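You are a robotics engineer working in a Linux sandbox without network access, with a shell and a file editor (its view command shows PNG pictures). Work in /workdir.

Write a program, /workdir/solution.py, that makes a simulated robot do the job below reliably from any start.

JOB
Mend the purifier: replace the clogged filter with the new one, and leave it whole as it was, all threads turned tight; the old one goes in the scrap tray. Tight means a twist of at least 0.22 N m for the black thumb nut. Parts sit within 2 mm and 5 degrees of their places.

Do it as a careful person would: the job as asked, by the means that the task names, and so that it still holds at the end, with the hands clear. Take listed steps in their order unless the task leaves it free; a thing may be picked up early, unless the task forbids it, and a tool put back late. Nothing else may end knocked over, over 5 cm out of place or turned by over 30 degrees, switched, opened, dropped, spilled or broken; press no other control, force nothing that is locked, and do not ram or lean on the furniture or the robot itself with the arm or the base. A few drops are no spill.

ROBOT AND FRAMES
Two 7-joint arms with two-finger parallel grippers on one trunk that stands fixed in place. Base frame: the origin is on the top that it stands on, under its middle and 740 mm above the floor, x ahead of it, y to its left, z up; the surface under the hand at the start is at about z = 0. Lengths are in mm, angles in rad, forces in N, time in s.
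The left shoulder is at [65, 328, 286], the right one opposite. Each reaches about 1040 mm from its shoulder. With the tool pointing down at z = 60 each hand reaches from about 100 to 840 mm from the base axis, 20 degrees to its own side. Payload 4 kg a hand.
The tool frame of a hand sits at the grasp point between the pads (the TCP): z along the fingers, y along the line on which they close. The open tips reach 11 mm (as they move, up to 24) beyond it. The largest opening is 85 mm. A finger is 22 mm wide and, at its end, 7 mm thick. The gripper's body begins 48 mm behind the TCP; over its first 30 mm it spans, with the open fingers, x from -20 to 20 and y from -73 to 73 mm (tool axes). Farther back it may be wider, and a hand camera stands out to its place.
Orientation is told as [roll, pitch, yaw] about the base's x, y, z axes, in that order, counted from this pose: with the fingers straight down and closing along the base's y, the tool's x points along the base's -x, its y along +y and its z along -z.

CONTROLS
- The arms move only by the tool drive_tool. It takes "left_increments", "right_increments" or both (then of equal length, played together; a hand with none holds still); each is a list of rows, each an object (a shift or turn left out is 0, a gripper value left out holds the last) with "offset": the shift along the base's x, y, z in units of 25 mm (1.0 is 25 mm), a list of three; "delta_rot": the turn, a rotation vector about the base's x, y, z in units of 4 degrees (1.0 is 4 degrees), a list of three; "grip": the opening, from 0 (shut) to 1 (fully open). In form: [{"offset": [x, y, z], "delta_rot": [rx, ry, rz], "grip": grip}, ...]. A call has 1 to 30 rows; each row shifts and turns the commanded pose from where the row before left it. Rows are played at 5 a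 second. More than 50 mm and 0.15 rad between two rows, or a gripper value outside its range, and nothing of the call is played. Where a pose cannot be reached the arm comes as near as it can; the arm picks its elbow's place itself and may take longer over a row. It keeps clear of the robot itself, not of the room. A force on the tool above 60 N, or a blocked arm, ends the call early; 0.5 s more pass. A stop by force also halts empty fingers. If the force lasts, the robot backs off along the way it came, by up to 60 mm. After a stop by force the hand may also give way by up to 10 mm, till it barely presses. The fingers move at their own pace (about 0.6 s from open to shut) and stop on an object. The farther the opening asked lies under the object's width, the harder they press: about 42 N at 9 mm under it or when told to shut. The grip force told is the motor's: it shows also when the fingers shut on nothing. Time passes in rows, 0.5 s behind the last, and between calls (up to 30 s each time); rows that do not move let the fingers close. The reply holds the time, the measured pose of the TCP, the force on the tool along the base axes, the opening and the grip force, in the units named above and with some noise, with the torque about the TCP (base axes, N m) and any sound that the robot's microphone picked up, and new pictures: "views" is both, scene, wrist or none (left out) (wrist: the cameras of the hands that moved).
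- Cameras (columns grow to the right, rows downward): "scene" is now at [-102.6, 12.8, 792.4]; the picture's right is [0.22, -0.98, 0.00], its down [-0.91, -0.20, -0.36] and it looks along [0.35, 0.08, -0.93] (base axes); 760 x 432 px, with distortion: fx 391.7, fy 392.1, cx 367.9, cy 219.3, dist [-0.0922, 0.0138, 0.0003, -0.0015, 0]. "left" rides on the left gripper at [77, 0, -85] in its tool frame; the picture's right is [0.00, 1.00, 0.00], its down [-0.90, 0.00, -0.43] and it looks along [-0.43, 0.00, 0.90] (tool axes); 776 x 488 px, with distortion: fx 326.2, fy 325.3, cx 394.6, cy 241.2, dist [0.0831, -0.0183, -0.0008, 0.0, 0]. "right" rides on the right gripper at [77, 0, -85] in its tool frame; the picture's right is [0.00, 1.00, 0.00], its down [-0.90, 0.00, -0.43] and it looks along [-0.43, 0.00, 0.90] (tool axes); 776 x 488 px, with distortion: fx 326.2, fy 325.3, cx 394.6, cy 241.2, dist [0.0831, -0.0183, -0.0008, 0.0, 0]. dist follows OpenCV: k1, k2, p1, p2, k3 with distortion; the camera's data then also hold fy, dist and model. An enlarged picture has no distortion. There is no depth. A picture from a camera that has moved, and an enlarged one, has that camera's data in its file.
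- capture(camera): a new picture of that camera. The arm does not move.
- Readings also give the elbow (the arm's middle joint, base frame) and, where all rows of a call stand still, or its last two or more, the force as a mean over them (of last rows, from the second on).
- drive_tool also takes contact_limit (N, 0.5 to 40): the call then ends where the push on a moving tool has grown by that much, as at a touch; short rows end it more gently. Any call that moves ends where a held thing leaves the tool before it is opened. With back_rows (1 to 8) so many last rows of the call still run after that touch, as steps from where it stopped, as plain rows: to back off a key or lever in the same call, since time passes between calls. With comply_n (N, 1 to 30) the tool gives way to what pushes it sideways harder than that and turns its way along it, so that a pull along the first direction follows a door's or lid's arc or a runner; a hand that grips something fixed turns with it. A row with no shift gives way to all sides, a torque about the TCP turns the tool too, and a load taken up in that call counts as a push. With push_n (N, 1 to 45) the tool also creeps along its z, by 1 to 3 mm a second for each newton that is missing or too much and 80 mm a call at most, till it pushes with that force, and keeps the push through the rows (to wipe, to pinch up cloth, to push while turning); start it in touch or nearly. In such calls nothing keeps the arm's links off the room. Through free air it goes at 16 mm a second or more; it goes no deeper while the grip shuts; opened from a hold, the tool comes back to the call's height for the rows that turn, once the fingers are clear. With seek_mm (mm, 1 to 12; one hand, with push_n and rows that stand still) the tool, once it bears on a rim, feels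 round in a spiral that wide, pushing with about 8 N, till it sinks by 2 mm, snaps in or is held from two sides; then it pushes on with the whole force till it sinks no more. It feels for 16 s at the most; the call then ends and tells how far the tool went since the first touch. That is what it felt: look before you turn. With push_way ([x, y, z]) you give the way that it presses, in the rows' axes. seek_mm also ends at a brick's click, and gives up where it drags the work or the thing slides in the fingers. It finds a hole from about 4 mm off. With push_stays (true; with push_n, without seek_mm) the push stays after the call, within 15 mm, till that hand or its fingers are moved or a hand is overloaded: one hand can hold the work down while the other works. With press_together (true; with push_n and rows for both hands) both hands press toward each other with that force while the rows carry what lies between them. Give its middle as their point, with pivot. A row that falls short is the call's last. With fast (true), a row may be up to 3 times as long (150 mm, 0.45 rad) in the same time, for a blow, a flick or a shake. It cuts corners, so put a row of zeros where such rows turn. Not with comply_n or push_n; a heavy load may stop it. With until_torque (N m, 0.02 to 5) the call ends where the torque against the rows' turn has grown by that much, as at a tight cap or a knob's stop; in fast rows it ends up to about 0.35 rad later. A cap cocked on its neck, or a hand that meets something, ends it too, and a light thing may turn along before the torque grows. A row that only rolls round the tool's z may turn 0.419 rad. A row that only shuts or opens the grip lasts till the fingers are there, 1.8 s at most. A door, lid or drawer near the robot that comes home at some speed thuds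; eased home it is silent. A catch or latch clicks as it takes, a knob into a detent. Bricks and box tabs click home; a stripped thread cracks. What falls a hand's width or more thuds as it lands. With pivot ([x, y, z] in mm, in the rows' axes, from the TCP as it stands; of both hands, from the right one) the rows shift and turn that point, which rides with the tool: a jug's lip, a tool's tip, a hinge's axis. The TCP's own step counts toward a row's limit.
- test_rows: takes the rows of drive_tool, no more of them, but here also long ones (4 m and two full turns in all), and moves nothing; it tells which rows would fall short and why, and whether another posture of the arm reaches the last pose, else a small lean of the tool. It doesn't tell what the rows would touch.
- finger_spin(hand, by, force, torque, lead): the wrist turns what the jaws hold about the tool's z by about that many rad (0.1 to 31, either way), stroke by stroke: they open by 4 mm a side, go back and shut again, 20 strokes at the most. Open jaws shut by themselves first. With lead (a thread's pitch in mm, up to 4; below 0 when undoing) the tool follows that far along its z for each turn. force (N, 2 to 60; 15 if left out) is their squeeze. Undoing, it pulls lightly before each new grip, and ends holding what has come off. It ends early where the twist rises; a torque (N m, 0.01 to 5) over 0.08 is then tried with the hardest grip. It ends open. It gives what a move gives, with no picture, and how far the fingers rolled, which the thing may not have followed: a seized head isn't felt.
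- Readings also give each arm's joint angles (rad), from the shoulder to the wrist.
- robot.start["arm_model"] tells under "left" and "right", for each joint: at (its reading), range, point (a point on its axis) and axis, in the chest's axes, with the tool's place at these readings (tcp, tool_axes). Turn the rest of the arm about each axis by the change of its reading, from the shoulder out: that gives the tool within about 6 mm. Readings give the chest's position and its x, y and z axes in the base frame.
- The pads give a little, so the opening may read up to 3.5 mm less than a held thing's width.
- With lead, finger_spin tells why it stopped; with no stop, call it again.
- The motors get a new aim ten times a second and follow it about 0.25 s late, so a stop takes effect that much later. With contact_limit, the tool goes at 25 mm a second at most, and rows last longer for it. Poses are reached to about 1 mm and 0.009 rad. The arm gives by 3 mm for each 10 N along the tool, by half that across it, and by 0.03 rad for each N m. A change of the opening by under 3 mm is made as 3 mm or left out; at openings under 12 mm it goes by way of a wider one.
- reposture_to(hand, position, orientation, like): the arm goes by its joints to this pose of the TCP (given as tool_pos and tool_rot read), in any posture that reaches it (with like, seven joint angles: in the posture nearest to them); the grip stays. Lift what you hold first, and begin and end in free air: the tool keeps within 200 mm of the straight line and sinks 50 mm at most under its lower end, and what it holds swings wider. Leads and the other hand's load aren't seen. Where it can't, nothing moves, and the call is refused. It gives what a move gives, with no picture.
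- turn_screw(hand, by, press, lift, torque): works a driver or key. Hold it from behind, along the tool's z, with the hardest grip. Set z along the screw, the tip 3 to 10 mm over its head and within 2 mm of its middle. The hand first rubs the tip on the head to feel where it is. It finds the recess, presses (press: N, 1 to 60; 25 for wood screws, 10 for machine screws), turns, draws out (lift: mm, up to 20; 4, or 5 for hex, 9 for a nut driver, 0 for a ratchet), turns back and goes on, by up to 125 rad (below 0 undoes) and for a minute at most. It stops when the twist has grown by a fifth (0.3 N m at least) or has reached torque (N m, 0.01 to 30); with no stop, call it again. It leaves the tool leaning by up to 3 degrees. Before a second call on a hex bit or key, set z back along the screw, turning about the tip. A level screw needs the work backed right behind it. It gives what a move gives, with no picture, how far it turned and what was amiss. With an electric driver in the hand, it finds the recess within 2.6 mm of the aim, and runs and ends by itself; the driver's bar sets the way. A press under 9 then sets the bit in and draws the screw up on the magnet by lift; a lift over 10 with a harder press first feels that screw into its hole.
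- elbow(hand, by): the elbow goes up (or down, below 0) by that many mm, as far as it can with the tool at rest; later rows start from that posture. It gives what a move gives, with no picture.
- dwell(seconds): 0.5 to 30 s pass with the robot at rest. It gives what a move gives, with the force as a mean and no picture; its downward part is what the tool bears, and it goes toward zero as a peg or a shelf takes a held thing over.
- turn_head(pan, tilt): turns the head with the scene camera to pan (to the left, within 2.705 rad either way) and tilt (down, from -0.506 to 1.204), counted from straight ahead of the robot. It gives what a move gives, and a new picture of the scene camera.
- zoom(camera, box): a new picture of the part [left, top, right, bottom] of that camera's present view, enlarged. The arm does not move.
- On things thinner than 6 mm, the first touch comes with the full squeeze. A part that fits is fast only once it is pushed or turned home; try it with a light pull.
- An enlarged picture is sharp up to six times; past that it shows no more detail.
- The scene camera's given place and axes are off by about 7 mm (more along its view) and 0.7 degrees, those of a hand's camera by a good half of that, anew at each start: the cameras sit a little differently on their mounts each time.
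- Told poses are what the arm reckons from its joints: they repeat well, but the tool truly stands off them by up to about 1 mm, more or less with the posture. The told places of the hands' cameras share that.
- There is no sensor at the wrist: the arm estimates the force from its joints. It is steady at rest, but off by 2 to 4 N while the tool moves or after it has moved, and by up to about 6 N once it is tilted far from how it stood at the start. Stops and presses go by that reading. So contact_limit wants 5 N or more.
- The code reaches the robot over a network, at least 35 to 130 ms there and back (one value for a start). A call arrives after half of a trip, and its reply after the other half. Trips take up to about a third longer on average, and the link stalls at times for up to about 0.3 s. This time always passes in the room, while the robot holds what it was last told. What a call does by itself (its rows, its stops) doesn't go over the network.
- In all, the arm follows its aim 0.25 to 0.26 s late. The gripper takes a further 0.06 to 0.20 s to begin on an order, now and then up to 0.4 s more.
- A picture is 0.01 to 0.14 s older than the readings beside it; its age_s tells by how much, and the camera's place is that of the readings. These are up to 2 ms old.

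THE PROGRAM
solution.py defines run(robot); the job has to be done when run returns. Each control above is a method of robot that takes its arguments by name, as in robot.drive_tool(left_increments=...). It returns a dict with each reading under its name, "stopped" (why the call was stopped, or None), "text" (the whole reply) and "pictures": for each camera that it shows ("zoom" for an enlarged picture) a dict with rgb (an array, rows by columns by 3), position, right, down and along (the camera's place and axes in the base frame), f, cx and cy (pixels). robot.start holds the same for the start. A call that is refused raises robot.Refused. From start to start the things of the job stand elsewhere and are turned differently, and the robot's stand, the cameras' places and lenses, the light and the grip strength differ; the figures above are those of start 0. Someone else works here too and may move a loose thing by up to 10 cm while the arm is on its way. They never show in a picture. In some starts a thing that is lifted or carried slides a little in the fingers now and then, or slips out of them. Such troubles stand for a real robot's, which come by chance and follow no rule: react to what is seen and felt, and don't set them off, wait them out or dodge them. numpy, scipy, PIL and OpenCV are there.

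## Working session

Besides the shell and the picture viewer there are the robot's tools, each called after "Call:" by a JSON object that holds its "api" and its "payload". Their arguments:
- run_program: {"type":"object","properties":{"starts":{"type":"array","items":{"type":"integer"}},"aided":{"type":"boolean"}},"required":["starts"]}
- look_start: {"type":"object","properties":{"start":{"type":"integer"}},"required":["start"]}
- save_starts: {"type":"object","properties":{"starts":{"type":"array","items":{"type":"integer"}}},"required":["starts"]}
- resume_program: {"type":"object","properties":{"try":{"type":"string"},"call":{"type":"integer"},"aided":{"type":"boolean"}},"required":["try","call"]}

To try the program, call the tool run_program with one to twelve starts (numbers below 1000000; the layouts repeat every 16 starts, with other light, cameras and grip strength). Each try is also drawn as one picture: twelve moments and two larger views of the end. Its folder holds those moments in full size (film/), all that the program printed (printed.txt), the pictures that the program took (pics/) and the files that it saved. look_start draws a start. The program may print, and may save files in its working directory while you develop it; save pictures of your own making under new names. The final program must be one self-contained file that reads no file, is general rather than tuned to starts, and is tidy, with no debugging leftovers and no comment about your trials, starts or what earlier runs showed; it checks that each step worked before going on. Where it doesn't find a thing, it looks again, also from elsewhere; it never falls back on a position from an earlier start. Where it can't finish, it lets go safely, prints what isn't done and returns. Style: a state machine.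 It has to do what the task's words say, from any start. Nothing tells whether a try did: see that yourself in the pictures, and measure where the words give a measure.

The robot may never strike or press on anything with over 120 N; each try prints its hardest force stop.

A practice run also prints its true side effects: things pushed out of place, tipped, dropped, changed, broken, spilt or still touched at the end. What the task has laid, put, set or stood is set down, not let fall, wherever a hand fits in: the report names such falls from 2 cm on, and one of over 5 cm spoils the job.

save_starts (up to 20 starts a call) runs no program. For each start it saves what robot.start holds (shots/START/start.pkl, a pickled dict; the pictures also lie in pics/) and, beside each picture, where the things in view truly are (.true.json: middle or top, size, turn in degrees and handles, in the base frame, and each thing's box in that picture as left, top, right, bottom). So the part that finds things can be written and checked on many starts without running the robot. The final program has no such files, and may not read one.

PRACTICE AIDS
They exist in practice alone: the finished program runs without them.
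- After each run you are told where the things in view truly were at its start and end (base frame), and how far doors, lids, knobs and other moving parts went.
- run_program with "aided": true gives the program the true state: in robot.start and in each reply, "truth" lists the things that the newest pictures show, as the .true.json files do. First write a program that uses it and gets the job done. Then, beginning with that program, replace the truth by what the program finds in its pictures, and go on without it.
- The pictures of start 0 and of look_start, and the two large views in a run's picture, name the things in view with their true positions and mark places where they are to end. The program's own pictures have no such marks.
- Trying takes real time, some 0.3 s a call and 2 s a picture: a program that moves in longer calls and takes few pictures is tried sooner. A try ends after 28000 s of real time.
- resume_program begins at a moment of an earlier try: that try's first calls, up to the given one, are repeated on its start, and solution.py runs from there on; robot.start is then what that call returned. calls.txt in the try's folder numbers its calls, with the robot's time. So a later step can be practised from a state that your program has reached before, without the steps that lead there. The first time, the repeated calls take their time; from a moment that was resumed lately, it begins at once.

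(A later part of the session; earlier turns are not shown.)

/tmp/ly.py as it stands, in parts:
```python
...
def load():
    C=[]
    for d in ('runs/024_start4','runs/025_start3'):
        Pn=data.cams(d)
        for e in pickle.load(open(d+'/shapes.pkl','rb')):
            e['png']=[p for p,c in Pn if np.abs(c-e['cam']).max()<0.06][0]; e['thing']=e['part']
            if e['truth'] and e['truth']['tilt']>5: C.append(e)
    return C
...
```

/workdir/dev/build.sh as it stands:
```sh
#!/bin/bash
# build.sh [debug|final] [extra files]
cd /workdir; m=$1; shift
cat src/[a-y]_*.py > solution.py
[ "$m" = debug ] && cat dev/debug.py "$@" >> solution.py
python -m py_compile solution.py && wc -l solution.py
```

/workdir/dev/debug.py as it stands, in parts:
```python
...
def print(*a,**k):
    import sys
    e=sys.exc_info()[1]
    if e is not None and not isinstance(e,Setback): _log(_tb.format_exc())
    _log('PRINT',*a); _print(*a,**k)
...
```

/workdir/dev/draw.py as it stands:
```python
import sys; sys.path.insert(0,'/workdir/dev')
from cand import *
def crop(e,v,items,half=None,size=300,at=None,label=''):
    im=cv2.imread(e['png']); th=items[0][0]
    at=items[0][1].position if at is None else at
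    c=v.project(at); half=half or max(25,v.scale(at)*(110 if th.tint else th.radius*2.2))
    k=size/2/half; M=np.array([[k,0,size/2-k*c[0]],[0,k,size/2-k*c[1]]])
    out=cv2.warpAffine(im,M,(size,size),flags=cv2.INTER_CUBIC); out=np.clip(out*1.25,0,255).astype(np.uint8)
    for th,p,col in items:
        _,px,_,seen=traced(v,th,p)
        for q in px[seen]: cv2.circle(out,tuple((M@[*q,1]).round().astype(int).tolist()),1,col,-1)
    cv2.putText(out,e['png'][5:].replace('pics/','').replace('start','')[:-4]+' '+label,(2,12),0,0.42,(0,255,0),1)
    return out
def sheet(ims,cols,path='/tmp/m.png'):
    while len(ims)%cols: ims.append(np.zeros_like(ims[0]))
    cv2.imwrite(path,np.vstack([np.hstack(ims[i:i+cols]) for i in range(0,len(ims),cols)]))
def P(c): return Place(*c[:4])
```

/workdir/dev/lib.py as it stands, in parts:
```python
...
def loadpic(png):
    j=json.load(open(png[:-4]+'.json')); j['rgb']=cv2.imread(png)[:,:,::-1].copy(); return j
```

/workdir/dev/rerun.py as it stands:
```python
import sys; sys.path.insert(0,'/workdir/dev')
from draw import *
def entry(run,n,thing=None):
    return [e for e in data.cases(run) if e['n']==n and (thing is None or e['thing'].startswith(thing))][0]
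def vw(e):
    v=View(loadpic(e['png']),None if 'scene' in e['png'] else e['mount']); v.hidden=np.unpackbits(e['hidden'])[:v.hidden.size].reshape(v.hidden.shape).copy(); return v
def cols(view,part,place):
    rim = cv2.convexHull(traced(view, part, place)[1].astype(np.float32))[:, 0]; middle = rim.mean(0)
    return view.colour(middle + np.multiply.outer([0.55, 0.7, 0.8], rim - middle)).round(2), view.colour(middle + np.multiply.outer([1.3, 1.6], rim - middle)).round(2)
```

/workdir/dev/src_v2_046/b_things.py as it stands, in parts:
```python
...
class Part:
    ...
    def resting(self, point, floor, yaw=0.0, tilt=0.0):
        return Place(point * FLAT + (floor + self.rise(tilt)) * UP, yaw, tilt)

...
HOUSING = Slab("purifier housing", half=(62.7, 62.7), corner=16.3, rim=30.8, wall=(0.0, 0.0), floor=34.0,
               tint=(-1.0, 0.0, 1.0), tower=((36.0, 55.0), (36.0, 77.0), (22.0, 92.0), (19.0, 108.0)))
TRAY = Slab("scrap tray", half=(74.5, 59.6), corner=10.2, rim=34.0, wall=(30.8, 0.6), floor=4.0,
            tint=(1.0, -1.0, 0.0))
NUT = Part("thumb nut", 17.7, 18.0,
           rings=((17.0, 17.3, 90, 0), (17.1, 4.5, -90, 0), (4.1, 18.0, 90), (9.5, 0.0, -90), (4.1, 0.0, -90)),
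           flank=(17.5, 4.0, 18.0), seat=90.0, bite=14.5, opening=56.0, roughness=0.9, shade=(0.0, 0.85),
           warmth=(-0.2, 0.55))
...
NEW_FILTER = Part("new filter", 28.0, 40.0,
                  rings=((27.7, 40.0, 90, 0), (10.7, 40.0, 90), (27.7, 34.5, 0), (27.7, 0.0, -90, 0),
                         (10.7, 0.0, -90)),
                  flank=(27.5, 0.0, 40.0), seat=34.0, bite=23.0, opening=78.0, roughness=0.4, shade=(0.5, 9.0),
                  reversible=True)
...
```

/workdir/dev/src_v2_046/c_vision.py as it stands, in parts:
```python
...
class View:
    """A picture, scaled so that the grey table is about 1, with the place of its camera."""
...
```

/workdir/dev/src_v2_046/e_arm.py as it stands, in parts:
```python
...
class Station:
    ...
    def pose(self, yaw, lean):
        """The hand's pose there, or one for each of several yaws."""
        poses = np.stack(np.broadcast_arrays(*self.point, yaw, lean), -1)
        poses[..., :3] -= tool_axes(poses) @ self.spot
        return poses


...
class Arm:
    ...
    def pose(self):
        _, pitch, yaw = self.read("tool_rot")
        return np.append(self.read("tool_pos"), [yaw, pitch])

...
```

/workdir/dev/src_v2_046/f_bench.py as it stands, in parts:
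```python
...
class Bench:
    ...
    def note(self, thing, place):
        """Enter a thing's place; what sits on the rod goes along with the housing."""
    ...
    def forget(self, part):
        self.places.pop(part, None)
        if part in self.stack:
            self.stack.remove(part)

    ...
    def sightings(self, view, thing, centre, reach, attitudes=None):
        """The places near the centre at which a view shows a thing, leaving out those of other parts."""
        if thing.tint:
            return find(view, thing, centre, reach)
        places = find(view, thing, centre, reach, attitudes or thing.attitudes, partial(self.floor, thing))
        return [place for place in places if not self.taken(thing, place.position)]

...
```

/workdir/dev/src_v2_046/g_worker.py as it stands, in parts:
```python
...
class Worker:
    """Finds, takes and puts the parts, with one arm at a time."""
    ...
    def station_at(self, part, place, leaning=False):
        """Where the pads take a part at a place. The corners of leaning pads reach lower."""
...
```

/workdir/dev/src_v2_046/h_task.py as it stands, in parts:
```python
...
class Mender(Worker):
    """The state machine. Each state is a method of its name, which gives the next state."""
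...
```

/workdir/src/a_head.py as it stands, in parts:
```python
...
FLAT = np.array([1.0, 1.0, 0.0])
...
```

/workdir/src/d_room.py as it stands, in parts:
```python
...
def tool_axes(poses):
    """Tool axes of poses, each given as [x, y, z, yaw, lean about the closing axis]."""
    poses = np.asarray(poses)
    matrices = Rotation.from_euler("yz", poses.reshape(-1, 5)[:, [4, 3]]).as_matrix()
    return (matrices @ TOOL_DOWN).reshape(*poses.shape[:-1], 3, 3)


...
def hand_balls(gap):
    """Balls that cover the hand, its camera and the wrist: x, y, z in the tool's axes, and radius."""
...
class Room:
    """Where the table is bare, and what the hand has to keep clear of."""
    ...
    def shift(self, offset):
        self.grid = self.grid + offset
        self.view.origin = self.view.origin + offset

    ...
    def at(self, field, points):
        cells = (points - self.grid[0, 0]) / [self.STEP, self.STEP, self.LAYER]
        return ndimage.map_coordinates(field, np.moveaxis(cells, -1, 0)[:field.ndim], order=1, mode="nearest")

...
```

View /tmp/m.png

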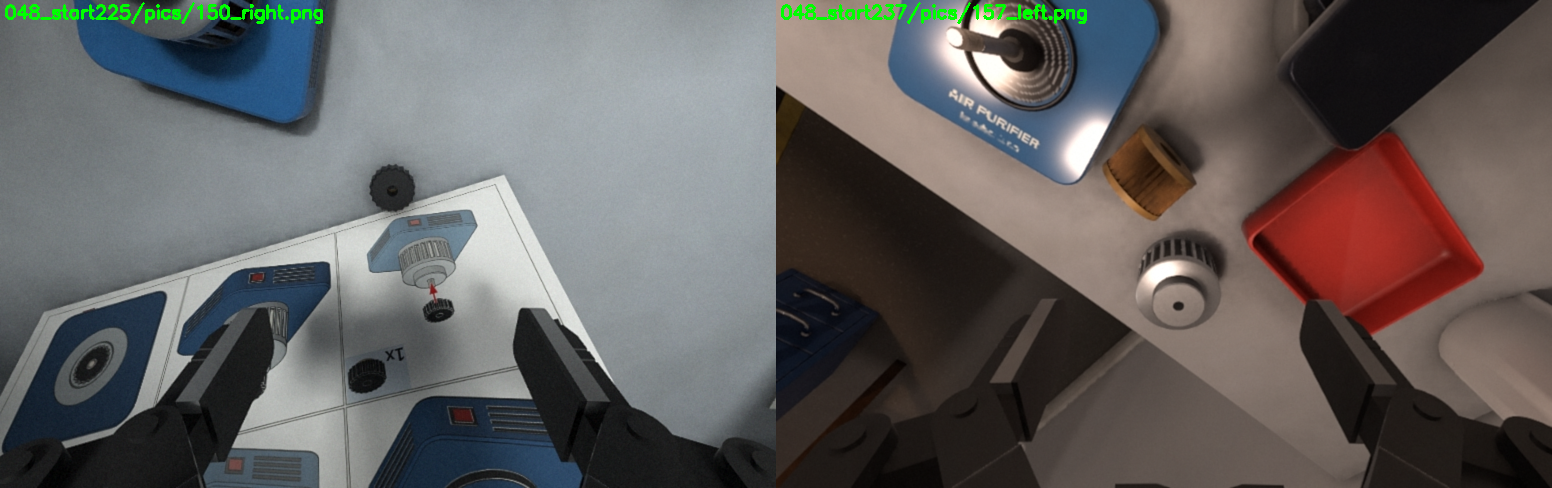

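```bash
cd /workdir; dev/build.sh final; cat > /tmp/n5.py <<'E'
import sys; sys.path.insert(0,'/workdir/dev')
from rerun import *
import glob
def world(d):
    k=int(d.split('start')[1])%16
    class R: start=pickle.load(open(f'shots/{k}/start.pkl','rb'))
    m=Mender(R); p=sorted(x for x in glob.glob(d+'/pics/*_scene.png') if not x.endswith('000_scene.png'))[0]
    v=View(loadpic(p))
    for t in (HOUSING,TRAY,NEW_FILTER):
        for pl in m.bench.sightings(v,t,Room.CENTRE,380,[(0.,0.)])[:1]: m.bench.note(t,pl)
    m.room=Room(v,m.places,[a.shoulder for a in m.arms])
    E=pickle.load(open(d+'/finds.pkl','rb'))
    off=(np.array([e for e in E if data.NAMES[HOUSING.name] in e['all']][0]['all'][data.NAMES[HOUSING.name]]['centre'])-m.places[HOUSING].position)*FLAT; m.room.shift(off)
    for q in m.places.values(): q.position=q.position+off
    return m,E
if __name__=='__main__':
  for d in sys.argv[1:]:
    m,E=world(d); T={}
    for e in E: T.update(e['all'])
    t=T['black thumb nut']; c=np.array(t['centre']); print(d,c,t['tilt'],'leaflet',T['leaflet']['centre'],'clutter dist',m.room.at(m.room.clutter_distance,c[None]).round(1))
    m.bench.forget(NUT); m.places.pop(NEW_FILTER,None); pl=NUT.resting(c,0); m.bench.note(NUT,pl); st=m.station_at(NUT,pl,True)
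    for lean in Worker.LEANS:
        poses=st.pose(np.arange(24)*math.pi/12,lean); hand=hand_balls(st.gap)
        balls=poses[...,None,:3]+np.einsum("...ij,bj->...bi",tool_axes(poses),hand[:,:3])
        cl=m.room.at(m.room.clutter_distance,balls)-5-hand[:,3]; i=cl.min(1).argmax(); print(' lean',lean,cl[i].round().astype(int))
E
python /tmp/n5.py runs/048_start225; grep -l "Not done" runs/043*/log.txt; for f in $(grep -l "Not done" runs/043*/log.txt); do grep PRINT $f | tail -2 | head -1 | cut -c1-150; done
```

```text
1852 solution.py
runs/048_start225 [308. 171.   9.] 0 leaflet [455.0, 85.0, 133.0] clutter dist [13.3]
 lean 0.0 [  6  -5  -6  -6  -3   6  -5  -5  -5   1  74 -15  -3  11  27  46]
 lean 0.18 [ 29  19  18  15  21 -10 -10 -16 -20 -25  42 -23 -18 -12  -5  13]
 lean -0.18 [ 5 -6 -4  0  8  5 -6 -3  1 13 87  2 22 45 70 95]
 lean 0.35 [-10 -10 -16 -14  -1  10  21  16  23  41 -19  11  36  66  99 129]
 lean -0.35 [  5  -6  -2   4  18   5  -6   0   6  23  95  16  44  75 108 141]
 lean 0.5 [ -6   4   1  10  30  -6   4   0   8  26  -8  28  61  98 138 146]
 lean 0.65 [ -6   3   3  14  37  -6   3   2  12  33  10  37  76 118 145 106]
 lean 0.8 [ -6   2   5  17  42  -5   2   3  15  39  28  45  87 134 116  71]
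runs/043_start177/log.txt
runs/043_start179/log.txt
runs/043_start184/log.txt
PRINT Setback while trying to put the thumb nut back: no way for the left hand to [392.0, -74.0, 14.0]
PRINT Setback while trying to find what is missing: the right hand has not found the thumb nut
PRINT Setback while trying to find what is missing: the left hand has not found the thumb nut
```

```bash
cd /workdir; ls; ls src dev; wc -l src/*.py; cat dev/build.sh
```

```text
__pycache__
dev
log.txt
mont.py
pics
runs
shots
solution.py
src
src_v1
start0
dev:
base.py
build.sh
c.sh
cand.py
data.py
debug.py
draw.py
ed.py
lib.py
mont.py
plan.py
rerun.py
roomview.py
show.sh
solution_046.py
src_v2_046
sv.py
tol.py
x_drop.py
x_look.py
x_resume.py
x_shapes.py
x_slip.py
x_tip.py

src:
a_head.py
b_things.py
c_vision.py
d_room.py
e_arm.py
f_bench.py
g_worker.py
h_task.py
   52 src/a_head.py
  183 src/b_things.py
  313 src/c_vision.py
  171 src/d_room.py
  413 src/e_arm.py
  102 src/f_bench.py
  347 src/g_worker.py
  271 src/h_task.py
 1852 total
#!/bin/bash
# build.sh [debug|final] [extra files]
cd /workdir; m=$1; shift
cat src/[a-y]_*.py > solution.py
[ "$m" = debug ] && cat dev/debug.py "$@" >> solution.py
python -m py_compile solution.py && wc -l solution.py
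```

```bash
cd /workdir; cat src/a_head.py src/b_things.py src/d_room.py
```

```text
"""Replace the purifier's clogged filter.

The program is a state machine (class Mender). Lengths are in mm, angles in rad,
forces in N, and places are in the robot's base frame.
"""
import contextlib
import itertools
import math
from collections import Counter
from dataclasses import dataclass, replace
from enum import Enum
from functools import partial

import cv2
import numpy as np
from scipy import ndimage
from scipy.optimize import least_squares
from scipy.spatial.transform import Rotation

UP = np.array([0.0, 0.0, 1.0])
FLAT = np.array([1.0, 1.0, 0.0])
LYING = math.pi / 2     # the tilt of a part that lies on its side
TOOL_DOWN = np.diag([-1.0, 1.0, -1.0])


def wrapped(angle, period=2 * math.pi):
    return (angle + period / 2) % period - period / 2


def length(vectors):
    return np.linalg.norm(vectors, axis=-1)


def turning(yaw, tilt=0.0):
    """The matrix that tilts about y and then turns about the vertical."""
    c, s, ct, st = math.cos(yaw), math.sin(yaw), math.cos(tilt), math.sin(tilt)
    return np.array([[c * ct, -s, c * st], [s * ct, c, s * st], [-st, 0.0, ct]])


def spokes(angles):
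    """Level unit vectors at these bearings."""
    return np.stack([np.cos(angles), np.sin(angles), np.zeros(len(angles))], -1)


def circle(count):
    return spokes(np.arange(count) * 2 * math.pi / count)


def level_grid(centre, reach, step):
    """Points of a level square or rectangle round the centre; rows run along x and columns along y."""
    ticks = [np.arange(-count, count + 1) * step for count in np.ceil(np.broadcast_to(reach, 2) / step)]
    return np.stack(np.meshgrid(*ticks, [0.0], indexing="ij"), -1)[:, :, 0] + centre


# ---------------------------------------------------------------- the things of the job

@dataclass
class Place:
    """Where a thing is."""
    position: np.ndarray    # the middle of a part, or of a slab's underside
    yaw: float = 0.0        # of a slab's sides, or of the way that a tipped part's top points
    tilt: float = 0.0       # of a part's axis from upright
    support: float = 0.0    # share of its edges that the pictures bear out

    @property
    def axes(self):
        return turning(self.yaw, self.tilt)

    @property
    def axis(self):
        return self.axes[:, 2]

    @property
    def upright(self):
        return self.axis[2] > 0.7

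    @property
    def lying(self):
        return abs(self.axis[2]) <= 0.7

    @property
    def skew(self):
        """By how much it is off standing on an end or lying on its side."""
        return wrapped(self.tilt, LYING)

    @property
    def askew(self):
        return abs(self.skew) > 1e-6

    @property
    def tipped(self):
        """Whether its yaw matters."""
        return self.lying or self.askew


def box_distance(offsets, yaw, half, corner):
    """Signed distance, seen from above, to a rectangle with round corners."""
    local = np.abs(offsets @ turning(yaw))[..., :2] - (np.asarray(half) - corner)
    return length(np.maximum(local, 0)) + np.minimum(local.max(-1), 0) - corner


@dataclass(frozen=True)
class Slab:
    """A coloured thing whose outline is a rectangle with round corners."""
    name: str
    half: tuple
    corner: float
    rim: float          # height of the outline
    wall: tuple         # how far down and in its colour goes on from there
    floor: float        # height of the face on which other things rest
    tint: tuple         # weights of red, green and blue that set it off from the table
    tower: tuple = ((0.0, 0.0),)    # radii and heights of what may stand on its middle, the widest first
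    roughness = 1.2     # how far the real outline strays from this shape

    def distance(self, place, points):
        return box_distance(points - place.position, place.yaw, self.half, self.corner)

    def top(self, place):
        return self.rim + 3

    def outline(self, place, eye):
        """Points of the outline, anticlockwise, its directions there, and which the eye can see."""
        inner = np.array([*self.half, 0.0]) - self.corner * FLAT
        points, normals = [], []
        for side in range(4):
            arc = spokes((side + np.linspace(0, 1, 8)) * math.pi / 2)
            here, there = np.sign(arc[3]) * inner, np.sign(np.cross(UP, arc[3])) * inner
            line = np.linspace(here, there, 22)[1:-1]
            normals += [arc, np.tile(arc[-1], (len(line), 1))]
            points += [here + self.corner * arc, line + self.corner * arc[-1]]
        points = np.vstack(points) @ place.axes.T + place.position + self.rim * UP
        normals, (down, inward) = np.vstack(normals) @ place.axes.T, self.wall
        wall_shows = np.sum((eye - points) * (down * normals - inward * UP), 1) > 0
        points -= wall_shows[:, None] * (down * UP + inward * normals)
        sight = (eye - points) / (eye - points)[:, 2:]
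        seen = [length((points - place.position + (height - self.rim) * sight) * FLAT) > radius
                for radius, height in self.tower]
        return points, np.cross(UP, normals), np.all(seen, 0)


@dataclass(frozen=True)
class Part:
    """A round part that sits on the purifier's rod."""
    name: str
    radius: float
    height: float
    rings: tuple        # circular edges: radius, height, and the slopes of the normals of the faces there
    flank: tuple        # its side: radius, lowest and highest height
    seat: float         # height of its underside on the purifier
    bite: float         # height at which the ends of the pads take it
    opening: float      # of the fingers round it
    roughness: float    # how far the real outline strays from this shape
    shade: tuple        # bounds of its brightness against what lies round it
    warmth: tuple = (-0.2, 0.2)     # bounds of how much redder than blue it is
    reversible: bool = False
    tint = None

    @property
    def attitudes(self):
        """Pairs of yaw and tilt in which it can come to rest."""
        ends = 1 if self.reversible else 2
        return ([(0.0, end * math.pi) for end in range(ends)]
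                + [(step * math.pi / 12, LYING) for step in range(12 * ends)])

    @property
    def propped_attitudes(self):
        """Pairs of yaw and tilt in which it can only lean on something."""
        tilts = [step * math.pi / 10 for step in range(1, 5 if self.reversible else 10) if step != 5]
        return [(yaw, tilt) for tilt in tilts
                for yaw in np.linspace(0, 2 * math.pi, round(24 * math.sin(tilt)), endpoint=False)]

    def rise(self, tilt):
        """How high its middle is over its lowest point."""
        return self.radius * abs(math.sin(tilt)) + self.height / 2 * abs(math.cos(tilt))

    def resting(self, point, floor, yaw=0.0, tilt=0.0):
        return Place(point * FLAT + (floor + self.rise(tilt)) * UP, yaw, tilt)

    def underside(self, place):
        return place.position[2] - self.rise(place.tilt)

    def top(self, place):
        return place.position[2] + self.rise(place.tilt)

    def distance(self, place, points):
        half = self.rise(place.tilt + math.pi / 2), self.radius
        corner = min(half) * abs(math.cos(place.tilt))
        return box_distance(points - place.position, place.yaw, half, corner)

    def outline(self, place, eye):
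        """Points of its edges, their directions there, and which the eye can see."""
        eye = (eye - place.position) @ place.axes + self.height / 2 * UP
        points, directions, seen = [], [], []
        for radius, height, *slopes in self.rings:
            out = circle(16 if radius < 8 else 32 if radius < 22 else 48)
            ring = height * UP + radius * out
            sight = (eye - ring) / length(eye - ring)[:, None]
            facing = [np.sum(sight * (math.cos(s) * out + math.sin(s) * UP), 1) for s in np.radians(slopes)]
            points.append(ring)
            directions.append(np.cross(UP, out))
            seen.append(np.max(facing, 0) > 0.08)
        radius, low, high = self.flank
        aside = math.hypot(*eye[:2])
        heights = np.arange(low + 2, high, 3.0)[:, None] * UP
        for out in spokes(math.atan2(eye[1], eye[0]) + np.array([-1, 1]) * math.acos(radius / max(aside, radius))):
            points.append(radius * out + heights)
            directions.append(np.tile(UP, (len(heights), 1)))
            seen.append(np.full(len(heights), aside > 0.7 * length(eye)))
        points = (np.vstack(points) - self.height / 2 * UP) @ place.axes.T + place.position
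        return points, np.vstack(directions) @ place.axes.T, np.concatenate(seen)


HOUSING = Slab("purifier housing", half=(62.7, 62.7), corner=16.3, rim=30.8, wall=(0.0, 0.0), floor=34.0,
               tint=(-1.0, 0.0, 1.0), tower=((36.0, 55.0), (36.0, 77.0), (22.0, 92.0), (19.0, 108.0)))
TRAY = Slab("scrap tray", half=(74.5, 59.6), corner=10.2, rim=34.0, wall=(30.8, 0.6), floor=4.0,
            tint=(1.0, -1.0, 0.0))
NUT = Part("thumb nut", 17.7, 18.0,
           rings=((17.0, 17.3, 90, 0), (17.1, 4.5, -90, 0), (4.1, 18.0, 90), (9.5, 0.0, -90), (4.1, 0.0, -90)),
           flank=(17.5, 4.0, 18.0), seat=90.0, bite=14.5, opening=56.0, roughness=0.9, shade=(0.0, 0.85),
           warmth=(-0.2, 0.55))
GUARD = Part("filter guard", 35.0, 56.0,
             rings=((34.7, 42.8, 60, 0), (20.7, 54.5, 90, 0), (4.3, 55.8, 90), (34.8, 0.0, -90, 0)),
             flank=(34.3, 0.0, 43.0), seat=34.0, bite=27.0, opening=85.0, roughness=0.9, shade=(0.4, 9.0))
NEW_FILTER = Part("new filter", 28.0, 40.0,
                  rings=((27.7, 40.0, 90, 0), (10.7, 40.0, 90), (27.7, 34.5, 0), (27.7, 0.0, -90, 0),
                         (10.7, 0.0, -90)),
                  flank=(27.5, 0.0, 40.0), seat=34.0, bite=23.0, opening=78.0, roughness=0.4, shade=(0.5, 9.0),
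                  reversible=True)
OLD_FILTER = replace(NEW_FILTER, name="clogged filter", shade=(0.0, 9.0), warmth=(0.2, 1.0))
PARTS = (NUT, GUARD, OLD_FILTER, NEW_FILTER)
ASSEMBLY = [NEW_FILTER, GUARD, NUT]     # what is to sit on the rod, from below
GUARD_FLATS = 16        # gripped by its flats, the guard does not turn in the fingers
ROD_RADIUS, ROD_TOP = 4.0, 102.0
THREAD_TOP = 97.0       # the nut's underside where its thread begins to take
THREAD_PITCH = 1.25


# ---------------------------------------------------------------- the room

def tool_axes(poses):
    """Tool axes of poses, each given as [x, y, z, yaw, lean about the closing axis]."""
    poses = np.asarray(poses)
    matrices = Rotation.from_euler("yz", poses.reshape(-1, 5)[:, [4, 3]]).as_matrix()
    return (matrices @ TOOL_DOWN).reshape(*poses.shape[:-1], 3, 3)


def finger_reach(gap):
    """How far the fingertips stand beyond the grasp point."""
    return 25.0 - gap ** 2 / 640


def hand_balls(gap):
    """Balls that cover the hand, its camera and the wrist: x, y, z in the tool's axes, and radius."""
    half, tip = gap / 2, finger_reach(gap)
    finger = np.array([[6, half + 3, tip - 5, 5], [-6, half + 3, tip - 5, 5], [0, half + 7, tip - 22, 11],
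                       [0, half + 11, -25, 15], [0, 0.4 * half + 38, -60, 20]])
    body = [[78, 0, -95, 30], [0, 0, -90, 44], [0, 0, -140, 46], [0, 0, -195, 48], [0, 0, -250, 48],
            [0, 0, -310, 52]]
    return np.vstack([finger, finger * [1, -1, 1, 1], body])


class Room:
    """Where the table is bare, and what the hand has to keep clear of."""

    STEP, LAYER = 4.0, 14.0
    REACH = (460.0, 620.0)          # half length and width of the map
    CENTRE = np.array([150.0, 0.0, 0.0])
    OWN_SPACE = (350.0, 400.0)      # half length and width of what the robot's arms need round the centre
    CLUTTER_FOOT, CLUTTER_SLOPE, CLUTTER_TOP, CLUTTER_MARGIN = 40.0, 3.2, 280.0, 5.0

    def __init__(self, view, places, shoulders):
        """Map the table from a view of the scene; `places` tells where the job's things are."""
        self.view, self.places = view, places
        self.posts = [(np.zeros(3), 46.0, 230.0), (230 * UP, 40.0, 900.0)]    # foot, radius, top
        self.posts += [(shoulder * FLAT, 48.0, 330.0) for shoulder in shoulders]
        self.grid = level_grid(self.CENTRE, self.REACH, self.STEP)
        for thing, place in places.items():
            rim = (thing.outline(place, view.origin)[0] - place.position) * FLAT * 1.2 + place.position * FLAT
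            view.hide(np.vstack([rim, rim + (thing.top(place) + 8) * UP]))
        view.hide(places[HOUSING].position + 110 * UP + 30 * circle(12))
        pixels = view.project(self.grid)
        known = cv2.remap(view.hidden, pixels.astype(np.float32), None, cv2.INTER_NEAREST) > 0
        for foot, radius, _ in self.posts:
            if foot[2] == 0:
                view.hide(np.vstack([foot + (radius + 12) * circle(12) + z * UP for z in (0, 330)]))
        visible = view.sample(pixels)[1]
        samples = [view.sample(view.project(self.grid + offset))[0] for offset in 1.4 * circle(4)]
        colours = cv2.GaussianBlur(np.mean(samples, 0), (0, 0), 0.7)
        light = colours.mean(-1)
        change = np.hypot(*np.gradient(np.log(light + 0.05), self.STEP))
        plain = visible & (change < 0.011) & (np.ptp(colours, axis=-1) < 0.18 * light)
        table = self.patches_beside(plain, known)
        table = self.patches_beside(plain & self.inside_edge(table), known)
        level = np.median(light[table]) if table.any() else 1.0
        bare = self.opened(self.closed(table | known, 10), 10)
        tall = self.opened(self.closed(visible & ~bare & (light > 0.6 * level), 30), 30) & ~bare
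        self.bare_depth = self.depth(bare) - self.depth(~bare)
        self.table_depth = self.depth(self.hull(self.opened(bare, 25)))
        self.clutter_distance = self.distance_from_clutter(tall, view.origin)

    @staticmethod
    def patches_beside(plain, known):
        """The plain patches on which the known things stand."""
        labels, _ = ndimage.label(ndimage.binary_opening(plain, iterations=2))
        beside = labels[ndimage.binary_dilation(known, iterations=4) & (labels > 0)]
        counts = np.bincount(beside, minlength=1)
        return np.isin(labels, np.flatnonzero(counts > 0.15 * counts.max())) & (labels > 0)

    @staticmethod
    def inside_edge(table):
        """The cells on the table's side of its longest straight edge; a wall beyond may be just as grey."""
        rim = table & ~ndimage.binary_erosion(table, border_value=1)
        distance, bearing = cv2.HoughLines(rim.astype(np.uint8), 2, math.radians(0.5), 1)[0].ravel()
        rows, columns = np.indices(table.shape)
        beyond = columns * math.cos(bearing) + rows * math.sin(bearing) - distance
        return beyond * np.median(beyond[table]) > 0

    @staticmethod
    def hull(mask):
        """The mask's convex hull, short of the map's border."""
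        corners = cv2.convexHull(cv2.findNonZero(mask.astype(np.uint8)))
        return ndimage.binary_erosion(cv2.fillConvexPoly(np.zeros(mask.shape, np.uint8), corners, 1))

    def shift(self, offset):
        self.grid = self.grid + offset
        self.view.origin = self.view.origin + offset

    def distance_from_clutter(self, tall, eye):
        """Distances, layer by layer, from what fills the cells that tall things hide from the eye.

        Such things are taken to rise steeply from the edge that faces the eye.
        """
        away = (self.grid - eye) * FLAT
        away /= length(away)[..., None] + 1e-9
        heights = np.arange(0, 2 * self.CLUTTER_TOP, self.LAYER)
        insets = np.maximum(heights - self.CLUTTER_FOOT, 0) / self.CLUTTER_SLOPE
        filled = np.dstack([tall & (self.at(1.0 * tall, self.grid - inset * away) > 0.5) for inset in insets])
        filled[..., heights > self.CLUTTER_TOP] = False
        filled[0, 0, 0] = True
        return ndimage.distance_transform_edt(~filled, (self.STEP, self.STEP, self.LAYER))

    def depth(self, mask):
        """How far each cell lies inside the mask."""
        return ndimage.distance_transform_edt(mask) * self.STEP

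    def opened(self, mask, radius):
        return self.depth(self.depth(mask) <= radius) <= radius

    def closed(self, mask, radius):
        return ~self.opened(~mask, radius)

    def at(self, field, points):
        cells = (points - self.grid[0, 0]) / [self.STEP, self.STEP, self.LAYER]
        return ndimage.map_coordinates(field, np.moveaxis(cells, -1, 0)[:field.ndim], order=1, mode="nearest")

    def wall_distance(self, points):
        """Beyond the robot's own space, a wall may stand wherever the table ends."""
        return np.maximum(-box_distance(points - self.CENTRE, 0.0, self.OWN_SPACE, 0.0),
                          self.at(self.table_depth, points) - 15)

    def clearance(self, poses, gap, worked_on=()):
        """The least distance between the hand at each pose and anything but the parts worked on."""
        hand = hand_balls(gap)
        balls = poses[..., None, :3] + np.einsum("...ij,bj->...bi", tool_axes(poses), hand[:, :3])
        height = balls[..., 2]
        gaps = [self.at(self.clutter_distance, balls) - self.CLUTTER_MARGIN, self.wall_distance(balls)]
        for foot, radius, top in self.posts:
            aside = length((balls - foot) * FLAT) - radius
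            gaps.append(np.maximum(aside, np.maximum(height - top, foot[2] - height)))
        blocks = [(thing.distance(place, balls), thing.top(place), thing is TRAY)
                  for thing, place in self.places.items() if thing not in worked_on]
        blocks.append((length((balls - self.places[HOUSING].position) * FLAT) - ROD_RADIUS, ROD_TOP, False))
        for aside, top, hollow in blocks:
            aside = np.abs(aside + 2) - 2 if hollow else aside
            gaps.append(np.hypot(np.maximum(aside, 0), np.maximum(height - top, 0)))
        gaps.append(np.where(hand[:, 3] >= 20, height, np.inf))
        return (np.min(gaps, 0) - hand[:, 3]).min(-1)

    def parking_spots(self, part, shoulder):
        """Bare spots for a part: first those that are roomy, handy for an arm and near the purifier."""
        points = self.grid[::3, ::3].reshape(-1, 3)
        free = [self.at(self.bare_depth, points) - 10, self.at(self.clutter_distance, points) - 35]
        free += [length(points - foot) - radius - 30 for foot, radius, _ in self.posts]
        apart = {thing: thing.distance(place, points) for thing, place in self.places.items() if thing is not part}
        free = np.min(free + list(apart.values()), 0) - part.radius
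        way = length(points - self.places[HOUSING].position)
        merit = np.minimum(free, 50) - 0.12 * way
        merit -= 0.5 * np.maximum(np.abs(length(points - shoulder * FLAT) - 460) - 170, 0)
        for thing, distance in apart.items():
            if isinstance(thing, Part):
                merit -= 0.5 * np.maximum(80 + part.radius - distance, 0)
        merit[(free < 12) | (way > 380)] = -np.inf
        while merit.max() > -np.inf:
            spot = points[merit.argmax()]
            yield spot
            merit[length(points - spot) < 45] = -np.inf

    def news(self, view, part):
        """Points of the table at which a view of the scene differs from the first, as if a part were there."""
        change = changes(self.view, view, self.grid + part.height / 2 * UP, part.radius / self.STEP)
        return self.grid[(change > 0.06) & (change == ndimage.maximum_filter(change, 9)) & (self.bare_depth > -40)]

    def lookouts(self):
        """Points from above which the table round the robot can be seen."""
        points = level_grid(self.CENTRE, 400, 200.0).reshape(-1, 3)
        return points[(self.at(self.bare_depth, points) > -60) & (self.wall_distance(points) > 100)]
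```

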